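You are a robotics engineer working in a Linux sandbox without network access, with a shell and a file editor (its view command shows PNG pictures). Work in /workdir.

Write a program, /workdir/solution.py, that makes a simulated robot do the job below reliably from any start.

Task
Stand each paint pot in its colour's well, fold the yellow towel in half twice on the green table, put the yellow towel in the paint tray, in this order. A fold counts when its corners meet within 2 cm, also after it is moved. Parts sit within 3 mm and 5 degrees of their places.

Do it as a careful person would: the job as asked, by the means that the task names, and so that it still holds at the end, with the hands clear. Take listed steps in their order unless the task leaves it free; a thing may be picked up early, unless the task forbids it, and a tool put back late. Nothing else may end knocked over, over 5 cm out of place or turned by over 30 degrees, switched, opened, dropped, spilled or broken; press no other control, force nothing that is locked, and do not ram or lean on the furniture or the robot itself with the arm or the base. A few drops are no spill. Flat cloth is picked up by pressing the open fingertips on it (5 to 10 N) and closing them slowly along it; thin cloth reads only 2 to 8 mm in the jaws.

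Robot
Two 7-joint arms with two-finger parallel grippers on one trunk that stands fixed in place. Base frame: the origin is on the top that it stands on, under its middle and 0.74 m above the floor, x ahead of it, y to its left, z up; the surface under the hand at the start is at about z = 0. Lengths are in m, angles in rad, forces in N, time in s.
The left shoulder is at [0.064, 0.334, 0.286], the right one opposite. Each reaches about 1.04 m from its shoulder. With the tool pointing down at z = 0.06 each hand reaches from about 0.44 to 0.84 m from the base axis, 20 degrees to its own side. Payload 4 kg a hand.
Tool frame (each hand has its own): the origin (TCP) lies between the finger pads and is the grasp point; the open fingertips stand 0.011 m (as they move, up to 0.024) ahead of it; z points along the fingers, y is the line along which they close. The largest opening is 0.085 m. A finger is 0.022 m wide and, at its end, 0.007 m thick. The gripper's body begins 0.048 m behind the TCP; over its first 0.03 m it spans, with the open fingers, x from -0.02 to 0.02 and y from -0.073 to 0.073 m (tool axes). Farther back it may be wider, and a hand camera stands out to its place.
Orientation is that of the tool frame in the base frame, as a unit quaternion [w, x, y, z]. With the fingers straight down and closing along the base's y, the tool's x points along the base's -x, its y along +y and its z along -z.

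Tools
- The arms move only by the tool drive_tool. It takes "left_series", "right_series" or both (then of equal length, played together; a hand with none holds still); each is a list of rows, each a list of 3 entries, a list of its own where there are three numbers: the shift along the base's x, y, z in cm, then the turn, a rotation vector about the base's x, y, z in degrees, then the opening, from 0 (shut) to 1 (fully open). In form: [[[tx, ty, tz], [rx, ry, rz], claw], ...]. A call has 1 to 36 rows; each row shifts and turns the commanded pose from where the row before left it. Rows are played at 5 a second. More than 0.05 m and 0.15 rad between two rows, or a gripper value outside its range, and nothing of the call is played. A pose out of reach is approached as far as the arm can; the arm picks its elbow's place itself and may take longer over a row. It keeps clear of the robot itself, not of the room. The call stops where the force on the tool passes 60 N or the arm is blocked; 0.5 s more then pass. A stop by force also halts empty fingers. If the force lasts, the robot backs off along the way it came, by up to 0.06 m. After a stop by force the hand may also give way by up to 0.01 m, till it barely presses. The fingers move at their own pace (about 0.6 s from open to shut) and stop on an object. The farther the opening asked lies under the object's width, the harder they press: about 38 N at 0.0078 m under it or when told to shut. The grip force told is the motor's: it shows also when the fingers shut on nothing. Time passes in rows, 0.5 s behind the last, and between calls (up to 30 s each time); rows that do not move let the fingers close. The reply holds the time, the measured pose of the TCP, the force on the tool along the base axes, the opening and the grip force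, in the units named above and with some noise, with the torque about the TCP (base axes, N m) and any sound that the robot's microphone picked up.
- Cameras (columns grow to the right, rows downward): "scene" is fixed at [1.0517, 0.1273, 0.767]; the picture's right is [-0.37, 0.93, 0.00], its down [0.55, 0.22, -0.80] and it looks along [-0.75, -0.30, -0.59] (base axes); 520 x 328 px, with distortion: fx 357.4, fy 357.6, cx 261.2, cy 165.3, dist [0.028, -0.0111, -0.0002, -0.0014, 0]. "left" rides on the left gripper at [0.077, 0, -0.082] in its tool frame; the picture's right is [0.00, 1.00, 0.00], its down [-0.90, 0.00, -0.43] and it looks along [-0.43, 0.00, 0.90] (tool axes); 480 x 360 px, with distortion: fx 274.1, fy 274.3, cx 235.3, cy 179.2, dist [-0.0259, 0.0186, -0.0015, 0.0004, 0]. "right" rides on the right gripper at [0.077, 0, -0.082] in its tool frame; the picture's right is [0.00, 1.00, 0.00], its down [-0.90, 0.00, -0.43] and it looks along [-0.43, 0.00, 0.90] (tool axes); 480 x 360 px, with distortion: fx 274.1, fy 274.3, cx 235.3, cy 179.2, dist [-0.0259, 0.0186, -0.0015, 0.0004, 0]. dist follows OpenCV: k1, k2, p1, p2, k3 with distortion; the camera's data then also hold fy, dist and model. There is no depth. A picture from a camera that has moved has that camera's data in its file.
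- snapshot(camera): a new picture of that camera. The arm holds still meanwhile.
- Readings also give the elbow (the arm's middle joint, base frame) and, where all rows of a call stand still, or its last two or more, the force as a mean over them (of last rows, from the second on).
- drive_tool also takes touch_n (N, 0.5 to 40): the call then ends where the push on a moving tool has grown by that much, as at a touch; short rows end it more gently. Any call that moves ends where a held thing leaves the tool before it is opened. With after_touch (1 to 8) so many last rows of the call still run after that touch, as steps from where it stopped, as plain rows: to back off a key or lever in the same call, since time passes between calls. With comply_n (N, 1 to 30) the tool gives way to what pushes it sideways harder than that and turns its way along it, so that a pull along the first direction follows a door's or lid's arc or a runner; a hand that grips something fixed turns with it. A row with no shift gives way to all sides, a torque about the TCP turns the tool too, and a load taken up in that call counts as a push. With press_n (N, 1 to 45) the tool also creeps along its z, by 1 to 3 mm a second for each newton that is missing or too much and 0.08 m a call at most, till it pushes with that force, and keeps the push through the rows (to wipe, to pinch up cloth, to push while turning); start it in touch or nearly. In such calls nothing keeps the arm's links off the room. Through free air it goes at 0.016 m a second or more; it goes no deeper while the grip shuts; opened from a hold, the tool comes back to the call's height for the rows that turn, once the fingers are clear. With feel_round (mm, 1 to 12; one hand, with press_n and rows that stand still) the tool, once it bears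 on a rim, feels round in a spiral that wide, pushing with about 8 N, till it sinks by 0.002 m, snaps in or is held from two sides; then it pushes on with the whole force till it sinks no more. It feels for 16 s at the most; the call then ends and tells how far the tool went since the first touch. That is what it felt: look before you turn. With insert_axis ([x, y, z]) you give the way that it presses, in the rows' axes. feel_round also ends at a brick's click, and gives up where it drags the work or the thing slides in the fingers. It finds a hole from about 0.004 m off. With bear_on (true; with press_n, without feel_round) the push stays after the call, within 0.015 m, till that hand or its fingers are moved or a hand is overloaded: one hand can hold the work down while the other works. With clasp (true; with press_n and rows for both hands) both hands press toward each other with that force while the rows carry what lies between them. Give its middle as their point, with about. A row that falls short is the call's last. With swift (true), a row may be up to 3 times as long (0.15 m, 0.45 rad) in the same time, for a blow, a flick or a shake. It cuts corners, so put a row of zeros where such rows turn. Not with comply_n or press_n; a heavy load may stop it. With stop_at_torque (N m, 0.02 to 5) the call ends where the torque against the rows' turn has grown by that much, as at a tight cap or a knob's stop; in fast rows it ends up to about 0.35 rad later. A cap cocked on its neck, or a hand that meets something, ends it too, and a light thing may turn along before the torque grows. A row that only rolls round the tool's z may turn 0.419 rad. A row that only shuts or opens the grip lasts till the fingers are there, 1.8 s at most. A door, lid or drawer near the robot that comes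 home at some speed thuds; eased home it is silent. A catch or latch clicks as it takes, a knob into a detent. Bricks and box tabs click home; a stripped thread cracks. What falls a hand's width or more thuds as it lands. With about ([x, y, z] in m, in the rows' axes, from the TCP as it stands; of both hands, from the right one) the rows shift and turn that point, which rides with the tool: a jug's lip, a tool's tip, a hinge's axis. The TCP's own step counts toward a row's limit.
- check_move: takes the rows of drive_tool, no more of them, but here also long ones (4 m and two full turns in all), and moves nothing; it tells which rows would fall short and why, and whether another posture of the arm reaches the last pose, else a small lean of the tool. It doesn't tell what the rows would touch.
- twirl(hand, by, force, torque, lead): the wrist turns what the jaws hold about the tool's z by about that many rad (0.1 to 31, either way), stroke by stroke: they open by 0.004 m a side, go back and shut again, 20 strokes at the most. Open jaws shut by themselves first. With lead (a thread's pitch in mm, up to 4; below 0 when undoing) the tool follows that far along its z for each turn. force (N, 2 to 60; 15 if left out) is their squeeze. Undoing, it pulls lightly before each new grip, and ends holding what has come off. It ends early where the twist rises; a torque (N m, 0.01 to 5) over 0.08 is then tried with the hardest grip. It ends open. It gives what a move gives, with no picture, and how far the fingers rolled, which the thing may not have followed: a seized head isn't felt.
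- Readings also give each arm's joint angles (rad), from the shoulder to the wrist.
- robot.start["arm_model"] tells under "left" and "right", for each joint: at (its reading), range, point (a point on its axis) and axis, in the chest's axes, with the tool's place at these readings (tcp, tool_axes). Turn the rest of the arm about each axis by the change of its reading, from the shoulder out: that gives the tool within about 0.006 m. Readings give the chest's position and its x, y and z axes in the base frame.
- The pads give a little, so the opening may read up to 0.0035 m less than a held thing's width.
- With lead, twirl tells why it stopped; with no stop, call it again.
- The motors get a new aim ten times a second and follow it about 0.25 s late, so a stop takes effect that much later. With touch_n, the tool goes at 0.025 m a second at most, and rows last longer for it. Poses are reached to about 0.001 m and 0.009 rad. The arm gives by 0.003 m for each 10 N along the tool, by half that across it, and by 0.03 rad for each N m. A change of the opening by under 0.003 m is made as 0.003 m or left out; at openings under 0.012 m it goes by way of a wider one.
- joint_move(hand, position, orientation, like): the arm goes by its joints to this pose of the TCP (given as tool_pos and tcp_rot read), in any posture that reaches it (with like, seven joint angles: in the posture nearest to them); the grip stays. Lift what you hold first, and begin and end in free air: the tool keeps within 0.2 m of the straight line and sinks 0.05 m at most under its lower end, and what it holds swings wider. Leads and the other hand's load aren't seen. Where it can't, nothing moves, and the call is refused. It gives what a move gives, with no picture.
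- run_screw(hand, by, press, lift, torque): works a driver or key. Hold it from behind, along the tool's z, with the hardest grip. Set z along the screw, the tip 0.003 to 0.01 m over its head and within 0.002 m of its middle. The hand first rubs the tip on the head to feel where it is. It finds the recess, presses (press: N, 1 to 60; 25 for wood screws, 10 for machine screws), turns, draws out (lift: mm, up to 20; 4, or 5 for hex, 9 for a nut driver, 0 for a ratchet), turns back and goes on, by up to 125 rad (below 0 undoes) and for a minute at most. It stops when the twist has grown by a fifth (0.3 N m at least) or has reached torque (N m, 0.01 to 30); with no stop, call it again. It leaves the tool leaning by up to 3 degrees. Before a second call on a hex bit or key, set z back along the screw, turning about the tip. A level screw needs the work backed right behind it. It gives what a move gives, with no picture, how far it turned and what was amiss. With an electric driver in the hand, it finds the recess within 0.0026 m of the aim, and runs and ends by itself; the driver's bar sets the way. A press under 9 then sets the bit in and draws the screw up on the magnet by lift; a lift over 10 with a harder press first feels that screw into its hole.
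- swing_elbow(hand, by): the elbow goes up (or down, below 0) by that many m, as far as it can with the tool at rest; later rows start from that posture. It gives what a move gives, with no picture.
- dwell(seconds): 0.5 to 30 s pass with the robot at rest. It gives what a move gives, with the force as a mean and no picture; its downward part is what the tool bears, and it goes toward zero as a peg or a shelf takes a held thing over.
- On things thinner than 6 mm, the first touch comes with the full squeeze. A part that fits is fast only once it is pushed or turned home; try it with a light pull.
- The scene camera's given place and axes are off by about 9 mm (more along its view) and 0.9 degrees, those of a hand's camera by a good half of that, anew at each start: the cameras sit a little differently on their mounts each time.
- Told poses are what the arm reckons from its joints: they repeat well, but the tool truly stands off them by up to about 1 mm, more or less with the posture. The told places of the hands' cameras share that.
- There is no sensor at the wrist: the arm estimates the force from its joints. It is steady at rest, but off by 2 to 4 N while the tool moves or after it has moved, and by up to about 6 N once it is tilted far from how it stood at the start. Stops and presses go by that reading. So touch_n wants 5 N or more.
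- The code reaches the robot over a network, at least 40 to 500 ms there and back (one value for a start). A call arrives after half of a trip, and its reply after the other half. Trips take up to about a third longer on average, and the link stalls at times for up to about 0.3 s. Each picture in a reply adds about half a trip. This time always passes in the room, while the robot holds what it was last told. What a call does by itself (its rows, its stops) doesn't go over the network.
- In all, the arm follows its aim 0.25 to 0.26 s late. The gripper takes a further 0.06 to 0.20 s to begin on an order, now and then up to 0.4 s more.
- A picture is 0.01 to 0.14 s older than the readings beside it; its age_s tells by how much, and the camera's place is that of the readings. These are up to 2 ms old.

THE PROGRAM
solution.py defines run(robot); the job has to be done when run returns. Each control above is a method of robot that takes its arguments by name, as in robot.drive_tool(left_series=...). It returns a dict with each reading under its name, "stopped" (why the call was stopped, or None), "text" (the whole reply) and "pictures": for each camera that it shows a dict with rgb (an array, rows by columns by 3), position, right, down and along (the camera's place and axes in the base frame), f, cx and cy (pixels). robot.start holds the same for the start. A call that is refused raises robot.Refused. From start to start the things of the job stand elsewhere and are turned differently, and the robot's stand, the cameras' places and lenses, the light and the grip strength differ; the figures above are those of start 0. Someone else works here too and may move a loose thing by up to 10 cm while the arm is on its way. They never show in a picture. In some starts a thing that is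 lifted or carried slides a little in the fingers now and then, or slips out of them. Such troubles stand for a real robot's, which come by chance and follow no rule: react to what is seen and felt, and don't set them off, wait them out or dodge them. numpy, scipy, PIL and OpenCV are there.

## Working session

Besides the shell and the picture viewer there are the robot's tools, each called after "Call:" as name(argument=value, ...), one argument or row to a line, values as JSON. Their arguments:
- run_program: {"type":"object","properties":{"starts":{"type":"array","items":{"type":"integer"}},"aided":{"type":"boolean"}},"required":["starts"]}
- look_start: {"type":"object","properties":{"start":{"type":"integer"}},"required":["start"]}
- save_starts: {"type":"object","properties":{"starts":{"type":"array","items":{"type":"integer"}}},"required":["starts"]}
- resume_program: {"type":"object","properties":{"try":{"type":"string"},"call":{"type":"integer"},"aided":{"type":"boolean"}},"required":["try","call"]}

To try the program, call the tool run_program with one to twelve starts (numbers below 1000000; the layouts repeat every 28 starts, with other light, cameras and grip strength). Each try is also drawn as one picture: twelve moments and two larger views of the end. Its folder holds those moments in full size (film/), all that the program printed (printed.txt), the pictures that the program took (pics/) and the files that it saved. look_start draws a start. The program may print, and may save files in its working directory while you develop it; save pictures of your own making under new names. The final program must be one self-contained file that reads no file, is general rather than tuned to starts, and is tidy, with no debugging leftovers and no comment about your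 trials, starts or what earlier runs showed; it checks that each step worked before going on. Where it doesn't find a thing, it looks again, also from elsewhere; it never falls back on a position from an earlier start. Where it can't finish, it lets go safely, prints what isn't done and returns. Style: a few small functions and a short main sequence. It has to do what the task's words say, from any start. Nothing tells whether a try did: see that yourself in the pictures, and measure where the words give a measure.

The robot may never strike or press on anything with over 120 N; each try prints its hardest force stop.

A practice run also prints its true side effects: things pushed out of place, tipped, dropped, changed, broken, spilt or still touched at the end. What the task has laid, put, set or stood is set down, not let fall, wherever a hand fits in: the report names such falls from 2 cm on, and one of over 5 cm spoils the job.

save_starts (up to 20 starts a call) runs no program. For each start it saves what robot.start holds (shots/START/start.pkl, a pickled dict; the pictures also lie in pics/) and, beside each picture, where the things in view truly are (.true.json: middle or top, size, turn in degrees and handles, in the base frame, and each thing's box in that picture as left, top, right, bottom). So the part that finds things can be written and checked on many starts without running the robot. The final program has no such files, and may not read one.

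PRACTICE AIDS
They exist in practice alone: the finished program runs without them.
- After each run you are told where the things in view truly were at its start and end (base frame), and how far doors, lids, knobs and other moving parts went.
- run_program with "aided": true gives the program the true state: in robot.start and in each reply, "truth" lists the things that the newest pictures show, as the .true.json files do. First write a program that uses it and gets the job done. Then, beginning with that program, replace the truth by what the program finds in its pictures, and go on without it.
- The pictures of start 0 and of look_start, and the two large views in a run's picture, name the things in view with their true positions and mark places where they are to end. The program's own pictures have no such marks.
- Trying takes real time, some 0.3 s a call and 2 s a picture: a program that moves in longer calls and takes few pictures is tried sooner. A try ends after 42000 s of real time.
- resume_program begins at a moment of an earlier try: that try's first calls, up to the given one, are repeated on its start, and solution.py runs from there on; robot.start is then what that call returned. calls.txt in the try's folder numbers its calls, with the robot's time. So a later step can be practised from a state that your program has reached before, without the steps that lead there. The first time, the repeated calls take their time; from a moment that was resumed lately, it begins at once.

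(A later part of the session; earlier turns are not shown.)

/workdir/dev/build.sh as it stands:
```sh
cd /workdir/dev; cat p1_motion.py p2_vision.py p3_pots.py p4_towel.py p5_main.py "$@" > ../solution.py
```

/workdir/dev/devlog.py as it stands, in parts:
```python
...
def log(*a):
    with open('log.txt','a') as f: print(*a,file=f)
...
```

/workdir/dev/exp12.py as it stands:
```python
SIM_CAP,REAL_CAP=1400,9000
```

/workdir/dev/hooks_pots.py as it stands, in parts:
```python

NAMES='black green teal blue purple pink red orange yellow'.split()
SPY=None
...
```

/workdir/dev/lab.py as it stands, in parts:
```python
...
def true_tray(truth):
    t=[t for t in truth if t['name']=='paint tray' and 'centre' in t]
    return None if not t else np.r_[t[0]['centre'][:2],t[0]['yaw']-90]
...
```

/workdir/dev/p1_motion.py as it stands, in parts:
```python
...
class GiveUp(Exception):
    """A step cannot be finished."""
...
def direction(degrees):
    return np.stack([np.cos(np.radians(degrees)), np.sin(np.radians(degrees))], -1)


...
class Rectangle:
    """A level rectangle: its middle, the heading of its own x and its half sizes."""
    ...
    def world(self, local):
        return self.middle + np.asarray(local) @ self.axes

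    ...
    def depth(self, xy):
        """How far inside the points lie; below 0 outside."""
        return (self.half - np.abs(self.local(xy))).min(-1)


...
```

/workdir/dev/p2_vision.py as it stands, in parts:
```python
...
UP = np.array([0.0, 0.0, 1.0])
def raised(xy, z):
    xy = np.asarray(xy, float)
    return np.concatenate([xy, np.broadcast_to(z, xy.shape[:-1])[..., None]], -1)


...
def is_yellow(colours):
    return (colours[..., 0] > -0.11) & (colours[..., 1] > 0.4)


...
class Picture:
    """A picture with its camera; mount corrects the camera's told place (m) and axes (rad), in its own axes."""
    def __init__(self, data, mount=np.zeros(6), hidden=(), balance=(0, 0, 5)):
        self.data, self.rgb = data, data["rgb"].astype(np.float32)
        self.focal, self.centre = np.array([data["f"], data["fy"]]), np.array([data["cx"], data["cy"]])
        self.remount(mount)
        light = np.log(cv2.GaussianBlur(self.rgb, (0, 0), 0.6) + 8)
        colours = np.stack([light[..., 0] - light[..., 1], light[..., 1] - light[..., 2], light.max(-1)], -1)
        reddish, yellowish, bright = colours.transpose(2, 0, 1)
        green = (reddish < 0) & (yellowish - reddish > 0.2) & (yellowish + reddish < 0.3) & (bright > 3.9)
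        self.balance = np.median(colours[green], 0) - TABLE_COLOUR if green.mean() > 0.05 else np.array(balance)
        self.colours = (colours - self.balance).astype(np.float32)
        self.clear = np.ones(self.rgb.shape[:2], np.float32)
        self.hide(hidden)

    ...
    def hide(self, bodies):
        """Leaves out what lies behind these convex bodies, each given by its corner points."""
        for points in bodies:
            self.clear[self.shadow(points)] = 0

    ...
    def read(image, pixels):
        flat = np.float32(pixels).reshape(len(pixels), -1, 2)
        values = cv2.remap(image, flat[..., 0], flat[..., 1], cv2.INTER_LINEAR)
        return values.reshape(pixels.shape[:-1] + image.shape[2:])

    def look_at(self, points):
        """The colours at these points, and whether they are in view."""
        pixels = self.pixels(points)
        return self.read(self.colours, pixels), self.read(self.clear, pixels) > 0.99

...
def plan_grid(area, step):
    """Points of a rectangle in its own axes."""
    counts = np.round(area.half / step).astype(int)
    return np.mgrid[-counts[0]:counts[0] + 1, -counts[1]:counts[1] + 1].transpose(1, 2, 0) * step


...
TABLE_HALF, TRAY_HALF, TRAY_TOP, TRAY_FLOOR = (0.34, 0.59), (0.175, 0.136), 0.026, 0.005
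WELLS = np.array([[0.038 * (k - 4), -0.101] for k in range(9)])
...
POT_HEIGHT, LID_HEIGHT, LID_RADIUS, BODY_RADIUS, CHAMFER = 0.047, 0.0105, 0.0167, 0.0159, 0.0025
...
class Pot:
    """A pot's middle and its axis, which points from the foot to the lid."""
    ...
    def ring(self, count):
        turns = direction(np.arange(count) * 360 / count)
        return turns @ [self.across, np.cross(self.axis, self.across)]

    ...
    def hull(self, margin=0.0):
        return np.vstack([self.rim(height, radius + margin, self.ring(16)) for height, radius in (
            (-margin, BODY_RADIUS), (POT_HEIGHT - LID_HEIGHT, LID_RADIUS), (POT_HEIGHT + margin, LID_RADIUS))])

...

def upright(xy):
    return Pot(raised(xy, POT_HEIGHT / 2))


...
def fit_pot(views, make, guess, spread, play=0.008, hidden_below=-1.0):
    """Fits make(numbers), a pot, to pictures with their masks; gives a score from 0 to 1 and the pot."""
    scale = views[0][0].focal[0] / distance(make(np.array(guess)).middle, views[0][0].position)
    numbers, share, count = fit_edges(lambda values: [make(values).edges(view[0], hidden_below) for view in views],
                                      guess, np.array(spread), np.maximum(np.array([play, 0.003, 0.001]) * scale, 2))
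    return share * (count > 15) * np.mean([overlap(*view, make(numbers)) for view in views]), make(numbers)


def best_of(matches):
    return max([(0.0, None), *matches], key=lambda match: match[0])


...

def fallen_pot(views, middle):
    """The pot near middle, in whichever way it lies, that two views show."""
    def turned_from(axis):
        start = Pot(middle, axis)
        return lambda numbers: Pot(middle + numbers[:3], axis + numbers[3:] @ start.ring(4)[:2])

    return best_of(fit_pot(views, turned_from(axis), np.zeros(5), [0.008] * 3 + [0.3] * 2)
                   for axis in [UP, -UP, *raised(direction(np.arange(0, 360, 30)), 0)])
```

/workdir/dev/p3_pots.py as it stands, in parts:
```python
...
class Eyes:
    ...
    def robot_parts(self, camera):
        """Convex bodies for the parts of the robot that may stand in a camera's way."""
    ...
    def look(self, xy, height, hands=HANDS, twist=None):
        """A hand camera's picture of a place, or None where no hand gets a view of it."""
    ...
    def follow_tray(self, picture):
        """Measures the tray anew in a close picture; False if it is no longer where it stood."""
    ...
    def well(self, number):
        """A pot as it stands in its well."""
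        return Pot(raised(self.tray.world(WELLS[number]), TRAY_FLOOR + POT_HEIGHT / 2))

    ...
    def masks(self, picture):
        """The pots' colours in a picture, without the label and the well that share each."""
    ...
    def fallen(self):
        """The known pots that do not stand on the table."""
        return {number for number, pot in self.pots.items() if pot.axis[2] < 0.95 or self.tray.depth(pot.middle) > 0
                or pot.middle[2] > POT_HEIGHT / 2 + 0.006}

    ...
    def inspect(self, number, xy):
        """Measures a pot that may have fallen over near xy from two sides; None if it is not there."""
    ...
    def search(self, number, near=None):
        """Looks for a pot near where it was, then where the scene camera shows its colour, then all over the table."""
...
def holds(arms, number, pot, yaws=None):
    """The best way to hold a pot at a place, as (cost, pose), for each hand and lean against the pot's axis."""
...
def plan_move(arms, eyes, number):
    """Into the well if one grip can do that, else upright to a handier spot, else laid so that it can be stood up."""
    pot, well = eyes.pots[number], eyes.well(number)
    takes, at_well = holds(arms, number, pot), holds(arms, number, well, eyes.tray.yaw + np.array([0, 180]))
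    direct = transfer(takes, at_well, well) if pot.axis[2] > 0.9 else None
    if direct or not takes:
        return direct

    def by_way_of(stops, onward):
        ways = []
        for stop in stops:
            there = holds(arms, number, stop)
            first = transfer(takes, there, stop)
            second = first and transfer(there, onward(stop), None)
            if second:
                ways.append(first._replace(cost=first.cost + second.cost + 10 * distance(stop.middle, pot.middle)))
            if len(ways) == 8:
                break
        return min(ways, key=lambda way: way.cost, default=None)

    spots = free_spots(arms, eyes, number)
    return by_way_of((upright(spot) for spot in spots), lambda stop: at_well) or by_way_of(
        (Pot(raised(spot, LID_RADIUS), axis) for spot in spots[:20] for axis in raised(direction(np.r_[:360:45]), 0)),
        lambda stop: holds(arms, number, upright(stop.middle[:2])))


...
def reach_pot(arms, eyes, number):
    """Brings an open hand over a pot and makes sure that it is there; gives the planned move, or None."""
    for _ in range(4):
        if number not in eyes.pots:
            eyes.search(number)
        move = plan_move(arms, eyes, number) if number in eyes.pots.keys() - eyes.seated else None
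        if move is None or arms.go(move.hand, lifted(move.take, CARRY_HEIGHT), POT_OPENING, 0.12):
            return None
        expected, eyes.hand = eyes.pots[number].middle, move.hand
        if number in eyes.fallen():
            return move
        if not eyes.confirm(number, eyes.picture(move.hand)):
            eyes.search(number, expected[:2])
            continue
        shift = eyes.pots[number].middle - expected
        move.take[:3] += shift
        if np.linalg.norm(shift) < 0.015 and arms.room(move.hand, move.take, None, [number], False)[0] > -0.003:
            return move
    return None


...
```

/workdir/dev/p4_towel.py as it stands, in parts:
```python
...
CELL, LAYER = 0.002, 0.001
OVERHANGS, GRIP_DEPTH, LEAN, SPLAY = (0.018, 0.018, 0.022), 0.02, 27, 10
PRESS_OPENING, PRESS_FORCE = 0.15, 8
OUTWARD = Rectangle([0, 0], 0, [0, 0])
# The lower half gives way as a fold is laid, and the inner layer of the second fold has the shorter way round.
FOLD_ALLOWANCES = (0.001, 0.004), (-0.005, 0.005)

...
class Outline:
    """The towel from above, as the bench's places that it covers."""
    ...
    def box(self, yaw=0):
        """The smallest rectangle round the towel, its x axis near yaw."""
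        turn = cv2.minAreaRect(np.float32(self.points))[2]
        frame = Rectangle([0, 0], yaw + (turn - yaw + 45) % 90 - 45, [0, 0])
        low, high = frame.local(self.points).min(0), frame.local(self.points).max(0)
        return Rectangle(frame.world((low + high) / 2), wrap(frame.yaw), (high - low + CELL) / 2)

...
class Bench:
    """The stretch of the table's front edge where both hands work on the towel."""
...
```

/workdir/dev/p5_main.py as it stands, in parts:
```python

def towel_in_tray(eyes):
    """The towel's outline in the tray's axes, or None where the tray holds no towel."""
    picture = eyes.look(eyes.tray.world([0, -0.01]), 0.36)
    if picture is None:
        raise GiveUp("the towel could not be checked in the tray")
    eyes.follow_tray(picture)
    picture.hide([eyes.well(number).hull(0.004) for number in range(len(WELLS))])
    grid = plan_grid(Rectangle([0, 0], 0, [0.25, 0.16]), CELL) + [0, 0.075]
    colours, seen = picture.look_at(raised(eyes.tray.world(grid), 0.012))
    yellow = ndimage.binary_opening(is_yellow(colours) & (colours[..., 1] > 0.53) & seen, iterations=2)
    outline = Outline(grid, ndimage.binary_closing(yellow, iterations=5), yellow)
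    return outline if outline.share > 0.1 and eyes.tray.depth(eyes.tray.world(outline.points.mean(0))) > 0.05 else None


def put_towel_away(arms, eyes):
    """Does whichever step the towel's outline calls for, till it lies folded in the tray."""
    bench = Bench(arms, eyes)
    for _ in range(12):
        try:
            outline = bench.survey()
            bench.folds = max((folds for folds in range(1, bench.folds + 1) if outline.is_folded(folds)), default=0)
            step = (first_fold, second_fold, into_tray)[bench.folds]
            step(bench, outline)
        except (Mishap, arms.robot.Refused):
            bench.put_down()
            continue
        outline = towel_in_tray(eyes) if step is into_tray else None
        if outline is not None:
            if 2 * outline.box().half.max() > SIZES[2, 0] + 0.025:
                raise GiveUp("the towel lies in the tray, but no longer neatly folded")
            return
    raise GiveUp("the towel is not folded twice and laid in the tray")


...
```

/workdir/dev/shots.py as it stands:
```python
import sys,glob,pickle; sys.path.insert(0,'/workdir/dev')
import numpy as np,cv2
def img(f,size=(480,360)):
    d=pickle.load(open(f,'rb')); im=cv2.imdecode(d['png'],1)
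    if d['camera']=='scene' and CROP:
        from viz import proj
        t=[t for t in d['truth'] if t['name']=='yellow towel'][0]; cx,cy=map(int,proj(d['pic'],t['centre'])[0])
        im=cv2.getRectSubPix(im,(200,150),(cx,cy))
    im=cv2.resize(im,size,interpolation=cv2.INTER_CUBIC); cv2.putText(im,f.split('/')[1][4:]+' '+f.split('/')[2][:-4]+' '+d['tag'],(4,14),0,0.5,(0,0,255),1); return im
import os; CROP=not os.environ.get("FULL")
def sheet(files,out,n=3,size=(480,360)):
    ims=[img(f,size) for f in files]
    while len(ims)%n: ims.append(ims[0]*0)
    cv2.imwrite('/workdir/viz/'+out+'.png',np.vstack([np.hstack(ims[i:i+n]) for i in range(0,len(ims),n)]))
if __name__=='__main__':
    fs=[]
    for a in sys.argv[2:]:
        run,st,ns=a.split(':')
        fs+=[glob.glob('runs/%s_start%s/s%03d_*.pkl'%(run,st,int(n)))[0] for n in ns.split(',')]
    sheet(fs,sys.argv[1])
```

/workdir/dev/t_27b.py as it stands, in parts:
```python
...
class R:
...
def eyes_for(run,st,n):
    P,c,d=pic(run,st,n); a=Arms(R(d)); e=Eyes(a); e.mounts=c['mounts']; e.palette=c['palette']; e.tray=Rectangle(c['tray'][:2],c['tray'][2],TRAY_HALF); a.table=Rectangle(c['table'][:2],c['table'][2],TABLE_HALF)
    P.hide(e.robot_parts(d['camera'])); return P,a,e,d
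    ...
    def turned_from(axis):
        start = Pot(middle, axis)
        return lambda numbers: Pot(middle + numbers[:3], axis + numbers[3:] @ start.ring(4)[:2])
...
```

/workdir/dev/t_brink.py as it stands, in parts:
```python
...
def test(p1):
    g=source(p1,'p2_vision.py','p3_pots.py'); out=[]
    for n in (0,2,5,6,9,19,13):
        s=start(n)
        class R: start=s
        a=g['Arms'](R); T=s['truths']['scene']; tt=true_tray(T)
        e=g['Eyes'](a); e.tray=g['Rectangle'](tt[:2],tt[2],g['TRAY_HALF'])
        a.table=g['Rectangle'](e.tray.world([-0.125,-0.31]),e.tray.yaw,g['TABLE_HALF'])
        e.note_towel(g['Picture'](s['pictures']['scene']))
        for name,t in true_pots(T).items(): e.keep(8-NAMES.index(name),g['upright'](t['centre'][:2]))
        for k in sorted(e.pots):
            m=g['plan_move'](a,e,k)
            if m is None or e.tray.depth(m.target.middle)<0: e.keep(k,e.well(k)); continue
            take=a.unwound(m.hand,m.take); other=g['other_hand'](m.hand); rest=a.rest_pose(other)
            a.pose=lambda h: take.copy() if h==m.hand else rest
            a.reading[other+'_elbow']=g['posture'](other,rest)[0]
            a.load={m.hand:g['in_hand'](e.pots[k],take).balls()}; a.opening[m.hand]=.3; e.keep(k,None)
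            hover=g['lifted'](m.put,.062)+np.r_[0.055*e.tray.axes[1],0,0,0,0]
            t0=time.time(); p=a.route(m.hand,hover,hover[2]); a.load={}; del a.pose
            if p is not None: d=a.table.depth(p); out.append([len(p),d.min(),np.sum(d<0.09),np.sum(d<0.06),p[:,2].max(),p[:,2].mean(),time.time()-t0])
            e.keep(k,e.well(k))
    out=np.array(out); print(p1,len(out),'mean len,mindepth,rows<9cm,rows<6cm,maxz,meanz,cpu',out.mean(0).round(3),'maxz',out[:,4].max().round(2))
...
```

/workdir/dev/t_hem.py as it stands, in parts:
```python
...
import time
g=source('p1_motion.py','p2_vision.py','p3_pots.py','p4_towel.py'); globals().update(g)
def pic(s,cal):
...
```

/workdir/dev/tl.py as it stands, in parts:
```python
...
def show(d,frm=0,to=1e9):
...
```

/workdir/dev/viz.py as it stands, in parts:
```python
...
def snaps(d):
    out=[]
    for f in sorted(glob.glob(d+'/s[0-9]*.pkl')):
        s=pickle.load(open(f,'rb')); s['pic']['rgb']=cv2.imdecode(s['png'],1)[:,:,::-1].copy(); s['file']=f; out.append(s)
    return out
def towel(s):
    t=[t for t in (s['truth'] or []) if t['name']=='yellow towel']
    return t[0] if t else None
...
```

```bash
cd /workdir/dev; for p in 1_motion 2_vision 3_pots 4_towel 5_main; do cp p$p.py p${p%%_*}_v027.py; done; python3 - <<'E'
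import re
def sub(f,a,b):
    s=open(f).read(); assert s.count(a)==1,(f,a,s.count(a)); open(f,'w').write(s.replace(a,b))
sub('p2_vision.py',"""        self.colours = (colours - self.balance).astype(np.float32)
""","""        self.colours = (colours - self.balance).astype(np.float32)
        self.colours[(self.rgb[..., 0] > 245) & (self.colours[..., 0] < 0), 0] = 0  # overexposed red reads too low
""")
sub('p2_vision.py',"""    return best_of(fit_pot(views, turned_from(axis), np.zeros(5), [0.008] * 3 + [0.3] * 2)
                   for axis in [UP, -UP, *raised(direction(np.arange(0, 360, 30)), 0)])""",
"""    score, standing = fit_pot(views, upright, middle[:2], [0.008] * 2)
    return best_of([(1.1 * score, standing)] + [fit_pot(views, turned_from(axis), np.zeros(5), [0.008] * 3 + [0.3] * 2)
                                                for axis in [UP, -UP, *raised(direction(np.arange(0, 360, 30)), 0)]])""")
sub('p2_vision.py','''"""The pot near middle, in whichever way it lies, that two views show."""''','''"""The pot near middle, in whichever way it lies, that two views show; in doubt it stands on its foot."""''')
sub('p3_pots.py',"""    takes, at_well = holds(arms, number, pot), holds(arms, number, well, eyes.tray.yaw + np.array([0, 180]))
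""","""    takes, along = holds(arms, number, pot), eyes.tray.yaw + np.array([0, 180])
    at_well = holds(arms, number, well, along) or holds(arms, number, well, np.r_[along - 15, along + 15])
""")
sub('p3_pots.py',"    if direct or not takes:","    if direct or not takes or not at_well:")
sub('p4_towel.py',"(-0.005, 0.005)","(-0.007, 0.001)")
sub('p5_main.py','''def towel_in_tray(eyes):
    """The towel's outline in the tray's axes, or None where the tray holds no towel."""
    picture = eyes.look(eyes.tray.world([0, -0.01]), 0.36)
    if picture is None:
        raise GiveUp("the towel could not be checked in the tray")
    eyes.follow_tray(picture)
    picture.hide([eyes.well(number).hull(0.004) for number in range(len(WELLS))])
    grid = plan_grid(Rectangle([0, 0], 0, [0.25, 0.16]), CELL) + [0, 0.075]
    colours, seen = picture.look_at(raised(eyes.tray.world(grid), 0.012))
    yellow = ndimage.binary_opening(is_yellow(colours) & (colours[..., 1] > 0.53) & seen, iterations=2)
    outline = Outline(grid, ndimage.binary_closing(yellow, iterations=5), yellow)
    return outline if outline.share > 0.1 and eyes.tray.depth(eyes.tray.world(outline.points.mean(0))) > 0.05 else None
''','''def towel_in_tray(eyes):
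    """The towel's outline in the tray's axes, or None where the tray holds no towel."""
    grid = plan_grid(Rectangle([0, 0], 0, [0.25, 0.16]), CELL) + [0, 0.075]
    for height in (0.36, 0.27):
        picture = eyes.look(eyes.tray.world([0, -0.01]), height)
        if picture is not None:
            eyes.follow_tray(picture)
            picture.hide([eyes.well(number).hull(0.004) for number in range(len(WELLS))])
            colours, seen = picture.look_at(raised(eyes.tray.world(grid), 0.012))
            yellow = ndimage.binary_opening(is_yellow(colours) & (colours[..., 1] > 0.53) & seen, iterations=2)
            outline = Outline(grid, ndimage.binary_closing(yellow, iterations=5), yellow)
            if outline.share > 0.1 and eyes.tray.depth(eyes.tray.world(outline.points.mean(0))) > 0.05:
                return outline
    return None
''')
E
cat > t_27e.py <<'E'
from t_27b import *
import os
for d in sorted(glob.glob('/workdir/runs/019_start*')+glob.glob('/workdir/runs/02[07]_start*')):
    L=open(d+'/log.txt').read(); m=re.search(r'\[(\d+)\] snap (\w+) towel_in_tray',L)
    if not m: continue
    run,st=d.split('/')[-1].split('_start'); out=[]
    for gain in(1,1.12,1.25):
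        P,a,e,dd=eyes_for(run,st,int(m.group(1)))
        Q=Picture(dict(P.data,rgb=np.clip(P.data['rgb']*gain,0,255)),e.mounts[m.group(2)],e.robot_parts(m.group(2)))
        t=true_tray(dd['truth']); e.tray=Rectangle(t[:2],t[2],TRAY_HALF); e.seated=set(range(9)); e.look=lambda *a,**k:Q
        o=towel_in_tray(e); out.append(None if o is None else (round(float(o.share),2),(2000*o.box().half).round().astype(int).tolist()))
    print(run,st,out)
E
python3 t_27e.py
```

```text
019 57 [(0.22, [202, 156]), (0.22, [202, 156]), (0.22, [186, 158])]
019 60 [(0.23, [190, 157]), (0.23, [187, 159]), (0.23, [190, 157])]
019 63 [(0.22, [190, 156]), (0.22, [190, 156]), (0.22, [190, 156])]
019 68 [(0.22, [190, 153]), (0.22, [189, 153]), (0.22, [189, 153])]
019 72 [(0.23, [190, 150]), (0.23, [190, 152]), (0.22, [190, 150])]
019 73 [(0.22, [185, 150]), (0.22, [185, 150]), (0.22, [187, 150])]
019 76 [(0.22, [187, 151]), (0.22, [187, 151]), (0.22, [187, 151])]
019 78 [(0.22, [188, 150]), (0.22, [186, 151]), (0.22, [186, 151])]
019 79 [(0.22, [186, 152]), (0.22, [186, 152]), (0.22, [186, 152])]
019 81 [(0.23, [189, 156]), (0.23, [189, 157]), (0.23, [188, 156])]
019 82 [(0.22, [189, 153]), (0.22, [189, 153]), (0.22, [187, 153])]
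019 93 [(0.22, [189, 152]), (0.22, [189, 153]), (0.22, [189, 153])]
020 112 [(0.22, [187, 154]), (0.22, [185, 157]), (0.23, [185, 157])]
020 115 [(0.22, [190, 151]), (0.22, [190, 151]), (0.22, [189, 151])]
020 117 [(0.22, [186, 155]), (0.22, [186, 156]), (0.22, [186, 156])]
020 139 [(0.22, [185, 150]), (0.22, [186, 150]), (0.22, [186, 150])]
020 57 [(0.23, [186, 159]), (0.23, [186, 159]), (0.23, [186, 159])]
020 93 [(0.23, [190, 152]), (0.23, [190, 152]), (0.23, [190, 153])]
027 118 [(0.22, [198, 150]), (0.22, [198, 150]), (0.22, [196, 150])]
027 120 [(0.22, [189, 152]), (0.22, [189, 152]), (0.22, [190, 151])]
027 123 [(0.23, [192, 154]), (0.23, [191, 156]), (0.23, [192, 155])]
027 126 [(0.22, [190, 150]), (0.22, [190, 150]), (0.22, [188, 152])]
027 131 [(0.22, [189, 156]), (0.23, [189, 156]), (0.22, [190, 155])]
027 136 [(0.22, [186, 156]), (0.22, [186, 156]), (0.22, [186, 154])]
027 310 [(0.22, [187, 151]), (0.22, [184, 150]), None]
027 318 [(0.22, [188, 159]), (0.22, [194, 154]), (0.22, [188, 159])]
027 321 [(0.23, [198, 156]), (0.23, [198, 156]), (0.23, [198, 154])]
027 323 [(0.23, [193, 155]), (0.23, [193, 155]), (0.23, [193, 155])]
027 329 [(0.22, [184, 157]), (0.22, [184, 157]), (0.22, [186, 156])]
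```

```bash
cd /workdir/dev; cat > t_27f.py <<'E'
from t_27b import *
N='black green teal blue purple pink red orange yellow'.split()
for d in sorted(glob.glob('/workdir/runs/016_start[19]')+glob.glob('/workdir/runs/01[89]_start*')+glob.glob('/workdir/runs/02[07]_start*')):
    run,st=d.split('/')[-1].split('_start'); snaps=[]; seen=0
    for l in open(d+'/log.txt'):
        m=re.match(r'\[(\d+)\] snap (left|right)',l)
        if m: snaps.append(int(m.group(1)))
        if l.startswith('INSPECT') and 'None' not in l:
            seen+=1
            if seen>3: continue
            k=N.index(l.split()[1]); pics=[eyes_for(run,st,n) for n in snaps[-2:]]; e=pics[1][2]; it=iter([p[0] for p in pics]); e.look=lambda *a,**kw:next(it)
            p=e.inspect(k,None); old=re.findall(r'array\(\[(.*?)\]\)',l)
            oz=float(old[1].split(',')[2]); flag='' if p is not None and abs(p.axis[2]-oz)<0.3 else 'CHANGED'
            print(run,st,N[k],None if p is None else (p.middle.round(3),p.axis.round(2)),'old z %.2f'%oz,l.split('true')[1].strip(),flag)
E
timeout 550 python3 t_27f.py > /tmp/f.txt; wc -l /tmp/f.txt; grep "CHANGED\|016" /tmp/f.txt
```

```text
42 /tmp/f.txt
016 1 black (array([ 0.165, -0.733,  0.027]), array([-0.05,  0.03, -1.  ])) old z -0.99 [ 0.166 -0.731  0.024  0.   ] 
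016 1 black (array([ 0.163, -0.726,  0.016]), array([1.  , 0.02, 0.03])) old z 0.11 [ 0.164 -0.725  0.016 89.   ] 
016 1 black (array([ 0.169, -0.732,  0.027]), array([-0.04,  0.02, -1.  ])) old z -0.99 [ 0.17  -0.731  0.024  0.   ] 
016 9 teal (array([ 0.362, -0.635,  0.024]), array([0., 0., 1.])) old z 1.00 [ 0.363 -0.634  0.024  0.   ] 
016 9 teal (array([ 0.36 , -0.633,  0.024]), array([0., 0., 1.])) old z 1.00 [ 0.361 -0.633  0.024  0.   ] 
016 9 purple (array([ 0.387, -0.068,  0.025]), array([ 0.03, -0.01, -1.  ])) old z -1.00 [ 0.388  0.011  0.097 35.   ] 
019 73 blue (array([ 0.373, -0.293,  0.016]), array([-0.73,  0.68,  0.03])) old z 0.03 [ 0.371 -0.293  0.017 89.   ] 
019 79 orange (array([0.433, 0.306, 0.016]), array([ 0.11, -0.99,  0.03])) old z 0.02 [ 0.432  0.305  0.017 89.   ] 
020 126 blue (array([0.009, 0.148, 0.016]), array([ 1.  ,  0.04, -0.03])) old z -0.03 [ 0.011  0.149  0.017 89.   ] 
027 326 black (array([ 0.042, -0.07 ,  0.024]), array([0., 0., 1.])) old z -1.00 [ 0.043 -0.071  0.024  0.   ] CHANGED
```

```bash
cd /workdir/dev; grep -B5 'INSPECT black \[ 0.16' ../runs/016_start1/log.txt | grep "snap\|INSPECT" | cut -c1-150; cat > t_27g.py <<'E'
from t_27b import *
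for run,st,ns,k,middle in(('016',1,(75,78),0,[.166,-.731,.025]),('016',9,(214,216),4,[.387,-.069,.024]),('027',326,(38,40),0,[.043,-.071,.025])):
    views=[]
    for n in ns:
        P,a,e,d=eyes_for(run,st,n); views.append((P,e.masks(P)[k]))
    middle=np.array(middle)
    def turned_from(axis):
        start = Pot(middle, axis)
        return lambda numbers: Pot(middle + numbers[:3], axis + numbers[3:] @ start.ring(4)[:2])
    for ax in(UP,-UP):
        s,p=fit_pot(views,turned_from(ax),np.zeros(5),[0.008]*3+[0.3]*2); s2,p2=fit_pot(views,lambda xy:Pot(raised(xy,POT_HEIGHT/2),ax),middle[:2],[.008]*2); print(st,ax[2],round(s,2),p.middle,round(s2,2))
E
python3 t_27g.py; cd ..; FULL=1 python3 dev/shots.py a27 016:1:75,78 016:9:214
```

```text
[75] snap right 
[78] snap right 
INSPECT black [ 0.1644 -0.7287] (array([ 0.1639, -0.7327,  0.028 ]), array([-0.1348,  0.0242, -0.9906])) true [ 0.166 -0.731  0.024  0.   ]
[95] snap right 
[97] snap right 
INSPECT black [ 0.1698 -0.7246] (array([ 0.1643, -0.7257,  0.0157]), array([0.9939, 0.0165, 0.1094])) true [ 0.164 -0.725  0.016 89.   ]
[159] snap right 
[162] snap right 
INSPECT black [ 0.1687 -0.7248] (array([ 0.1678, -0.732 ,  0.0275]), array([-0.1478,  0.0287, -0.9886])) true [ 0.17  -0.731  0.024  0.   ]
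[521] snap right 
[524] snap right 
INSPECT black [ 0.1678 -0.732 ] (array([ 0.1714, -0.7329,  0.0216]), array([-0.0948,  0.0445,  0.9945])) true [ 0.17  -0.731  0.024  0.   ]
1 1.0 0.56 [ 0.1652 -0.7314  0.0225] 0.52
1 -1.0 0.61 [ 0.1648 -0.7326  0.0266] 0.44
9 1.0 0.5 [ 0.3867 -0.0688  0.0204] 0.43
9 -1.0 0.73 [ 0.3867 -0.0683  0.0247] 0.64
326 1.0 0.67 [ 0.0431 -0.0703  0.024 ] 0.67
326 -1.0 0.61 [ 0.0426 -0.0707  0.0272] 0.36
```

View /workdir/viz/a27.png

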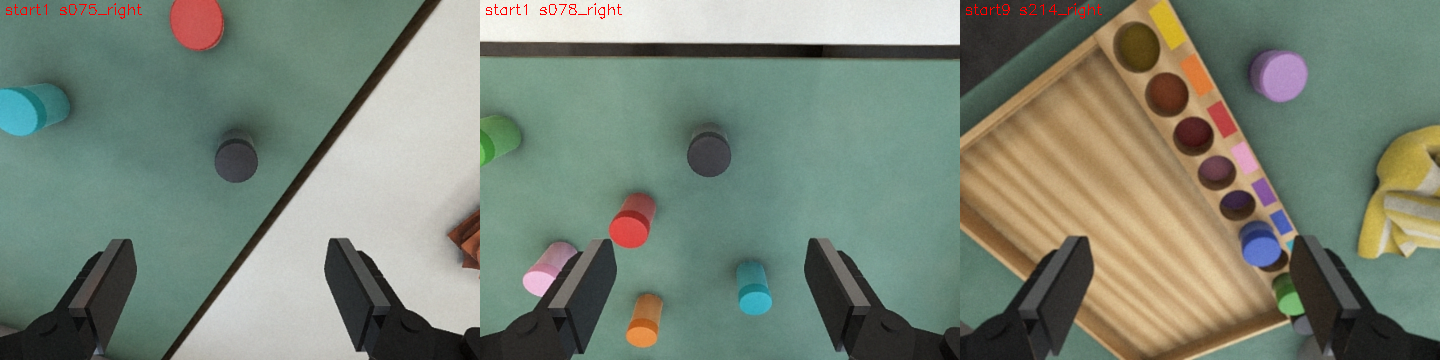

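```bash
cd /workdir/dev; python3 - <<'E'
def sub(f,a,b):
    s=open(f).read(); assert s.count(a)==1,(f,a,s.count(a)); open(f,'w').write(s.replace(a,b))
s=open('p2_vision.py').read(); i=s.index('def fallen_pot')
s=s[:i]+'''def fallen_pot(views, middle):
    """The pot near middle, in whichever way it lies, that two views show."""
    def turned_from(axis):
        start = Pot(middle, axis)
        return lambda numbers: Pot(middle + numbers[:3], axis + numbers[3:] @ start.ring(4)[:2])

    score, standing = best_of(fit_pot(views, lambda xy: upright(xy, axis), middle[:2], [0.008] * 2)
                              for axis in (UP, -UP))
    axes = [standing.axis] if score > 0.35 else [UP, -UP]
    return best_of([(score, standing)] + [fit_pot(views, turned_from(axis), np.zeros(5), [0.008] * 3 + [0.3] * 2)
                                          for axis in [*axes, *raised(direction(np.arange(0, 360, 30)), 0)]])
'''
open('p2_vision.py','w').write(s)
sub('p2_vision.py','''def upright(xy):
    return Pot(raised(xy, POT_HEIGHT / 2))''','''def upright(xy, axis=UP):
    return Pot(raised(xy, POT_HEIGHT / 2), axis)''')
E
timeout 550 python3 t_27f.py > /tmp/f.txt; wc -l /tmp/f.txt; grep "CHANGED\|016\|None" /tmp/f.txt
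```

```text
42 /tmp/f.txt
016 1 black (array([ 0.166, -0.733,  0.023]), array([-0.03,  0.02,  1.  ])) old z -0.99 [ 0.166 -0.731  0.024  0.   ] CHANGED
016 1 black (array([ 0.163, -0.726,  0.016]), array([1.  , 0.02, 0.03])) old z 0.11 [ 0.164 -0.725  0.016 89.   ] 
016 1 black (array([ 0.17 , -0.733,  0.024]), array([0., 0., 1.])) old z -0.99 [ 0.17  -0.731  0.024  0.   ] CHANGED
016 9 teal (array([ 0.362, -0.635,  0.024]), array([0., 0., 1.])) old z 1.00 [ 0.363 -0.634  0.024  0.   ] 
016 9 teal (array([ 0.36 , -0.633,  0.024]), array([0., 0., 1.])) old z 1.00 [ 0.361 -0.633  0.024  0.   ] 
016 9 purple (array([ 0.387, -0.068,  0.025]), array([ 0.03, -0.01, -1.  ])) old z -1.00 [ 0.388  0.011  0.097 35.   ] 
019 73 blue (array([ 0.373, -0.293,  0.016]), array([-0.73,  0.68,  0.03])) old z 0.03 [ 0.371 -0.293  0.017 89.   ] 
019 79 orange (array([0.433, 0.306, 0.016]), array([ 0.11, -0.99,  0.03])) old z 0.02 [ 0.432  0.305  0.017 89.   ] 
020 126 blue (array([0.009, 0.148, 0.016]), array([ 1.  ,  0.04, -0.03])) old z -0.03 [ 0.011  0.149  0.017 89.   ] 
027 326 black (array([ 0.042, -0.07 ,  0.024]), array([0., 0., 1.])) old z -1.00 [ 0.043 -0.071  0.024  0.   ] CHANGED
```

```bash
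cd /workdir/dev; python3 - <<'E'
def sub(f,a,b):
    s=open(f).read(); assert s.count(a)==1,(f,a,s.count(a)); open(f,'w').write(s.replace(a,b))
sub('p3_pots.py',"""POT_OPENING, 0.12):
            return None
""","""POT_OPENING, 0.12):
            if number in eyes.fallen() - eyes.seated:
                eyes.search(number, eyes.pots[number].middle[:2])
            return None
""")
sub('p5_main.py',"""    bench = Bench(arms, eyes)
    for _ in range(12):
""","""    bench, deadline = Bench(arms, eyes), arms.reading["clock"] + TOWEL_SECONDS
    while arms.reading["clock"] < deadline or bench.folds and arms.reading["clock"] < deadline + 200:
""")
sub('p5_main.py',"""    while arms.reading["clock"] < deadline or bench.folds and arms.reading["clock"] < deadline + 200:
""","""    while arms.reading["clock"] < deadline + 150 * bench.folds:
""")
sub('p4_towel.py',"PRESS_OPENING, PRESS_FORCE = 0.15, 8\n","PRESS_OPENING, PRESS_FORCE = 0.15, 8\nTOWEL_SECONDS = 1100\n")
E
cd ..; sh dev/build.sh devlog.py exp12.py hooks_pots.py hooks_towel.py; NOPOTS=1 timeout 280 python3 dev/faket.py 1 8 2>&1 | tail; timeout 200 python3 dev/fakep.py 29 2>&1 | tail -3
```

```text
t=242 spread 247
1 clock 242 pics 49 cpu 50 slides 8 mishaps 0 off [0.1, 0.1, 0.1, 0.2, 0.2, 0.3, 0.3, 0.4, 0.4]
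t=241 spread 247
8 clock 241 pics 45 cpu 67 slides 6 mishaps 0 off [0.3, 0.3, 0.2, 0.2, 0.2, 0.2, 0.2, 0.2, 0.2]
Not done: the pots and the towel; 1 of the pots could not be stood in their wells.
29 clock 773 pics 170 cpu 112 off [1.2, 1.2, 5.1, 1.1, 1.3, 1.2, 1.2, 1.1, 0.6]
```

```bash
cd /workdir; sh dev/build.sh; python3 - <<'E'
import ast,re
s=open('solution.py').read(); t=ast.parse(s)
print(len(s.splitlines()), max(map(len,s.splitlines())))
names=[n.name for n in ast.walk(t) if isinstance(n,(ast.FunctionDef,ast.ClassDef))]+[x.id for n in t.body if isinstance(n,ast.Assign) for x in ast.walk(n) if isinstance(x,ast.Name) and isinstance(x.ctx,ast.Store)]
print('unused',[n for n in names if len(re.findall(r'\b'+n+r'\b',s))<2])
print([l for l in s.splitlines() if 'print(' in l or 'open(' in l or 'truth' in l or ' # ' in l])
E
cp solution.py dev/final_v028.py
```

```text
1848 120
unused ['run']
['        self.colours[(self.rgb[..., 0] > 245) & (self.colours[..., 0] < 0), 0] = 0  # overexposed red reads too low', '        for poses in ways:  # a leaning fingertip bears on its corner', '        if abs(hem.yaw) < 25:  # a corner that has gone too far hangs down and ends at the edge', '            box = outline.box(-90)  # a long side is turned in, and falls open only if it hangs lowest', '            bench.shift(box, [[overhang - full_length + box.half[0], 0, 0]])  # the rest hangs out of sight', '        print(f"Not done: {left_to_do}; {reason}.")']
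```

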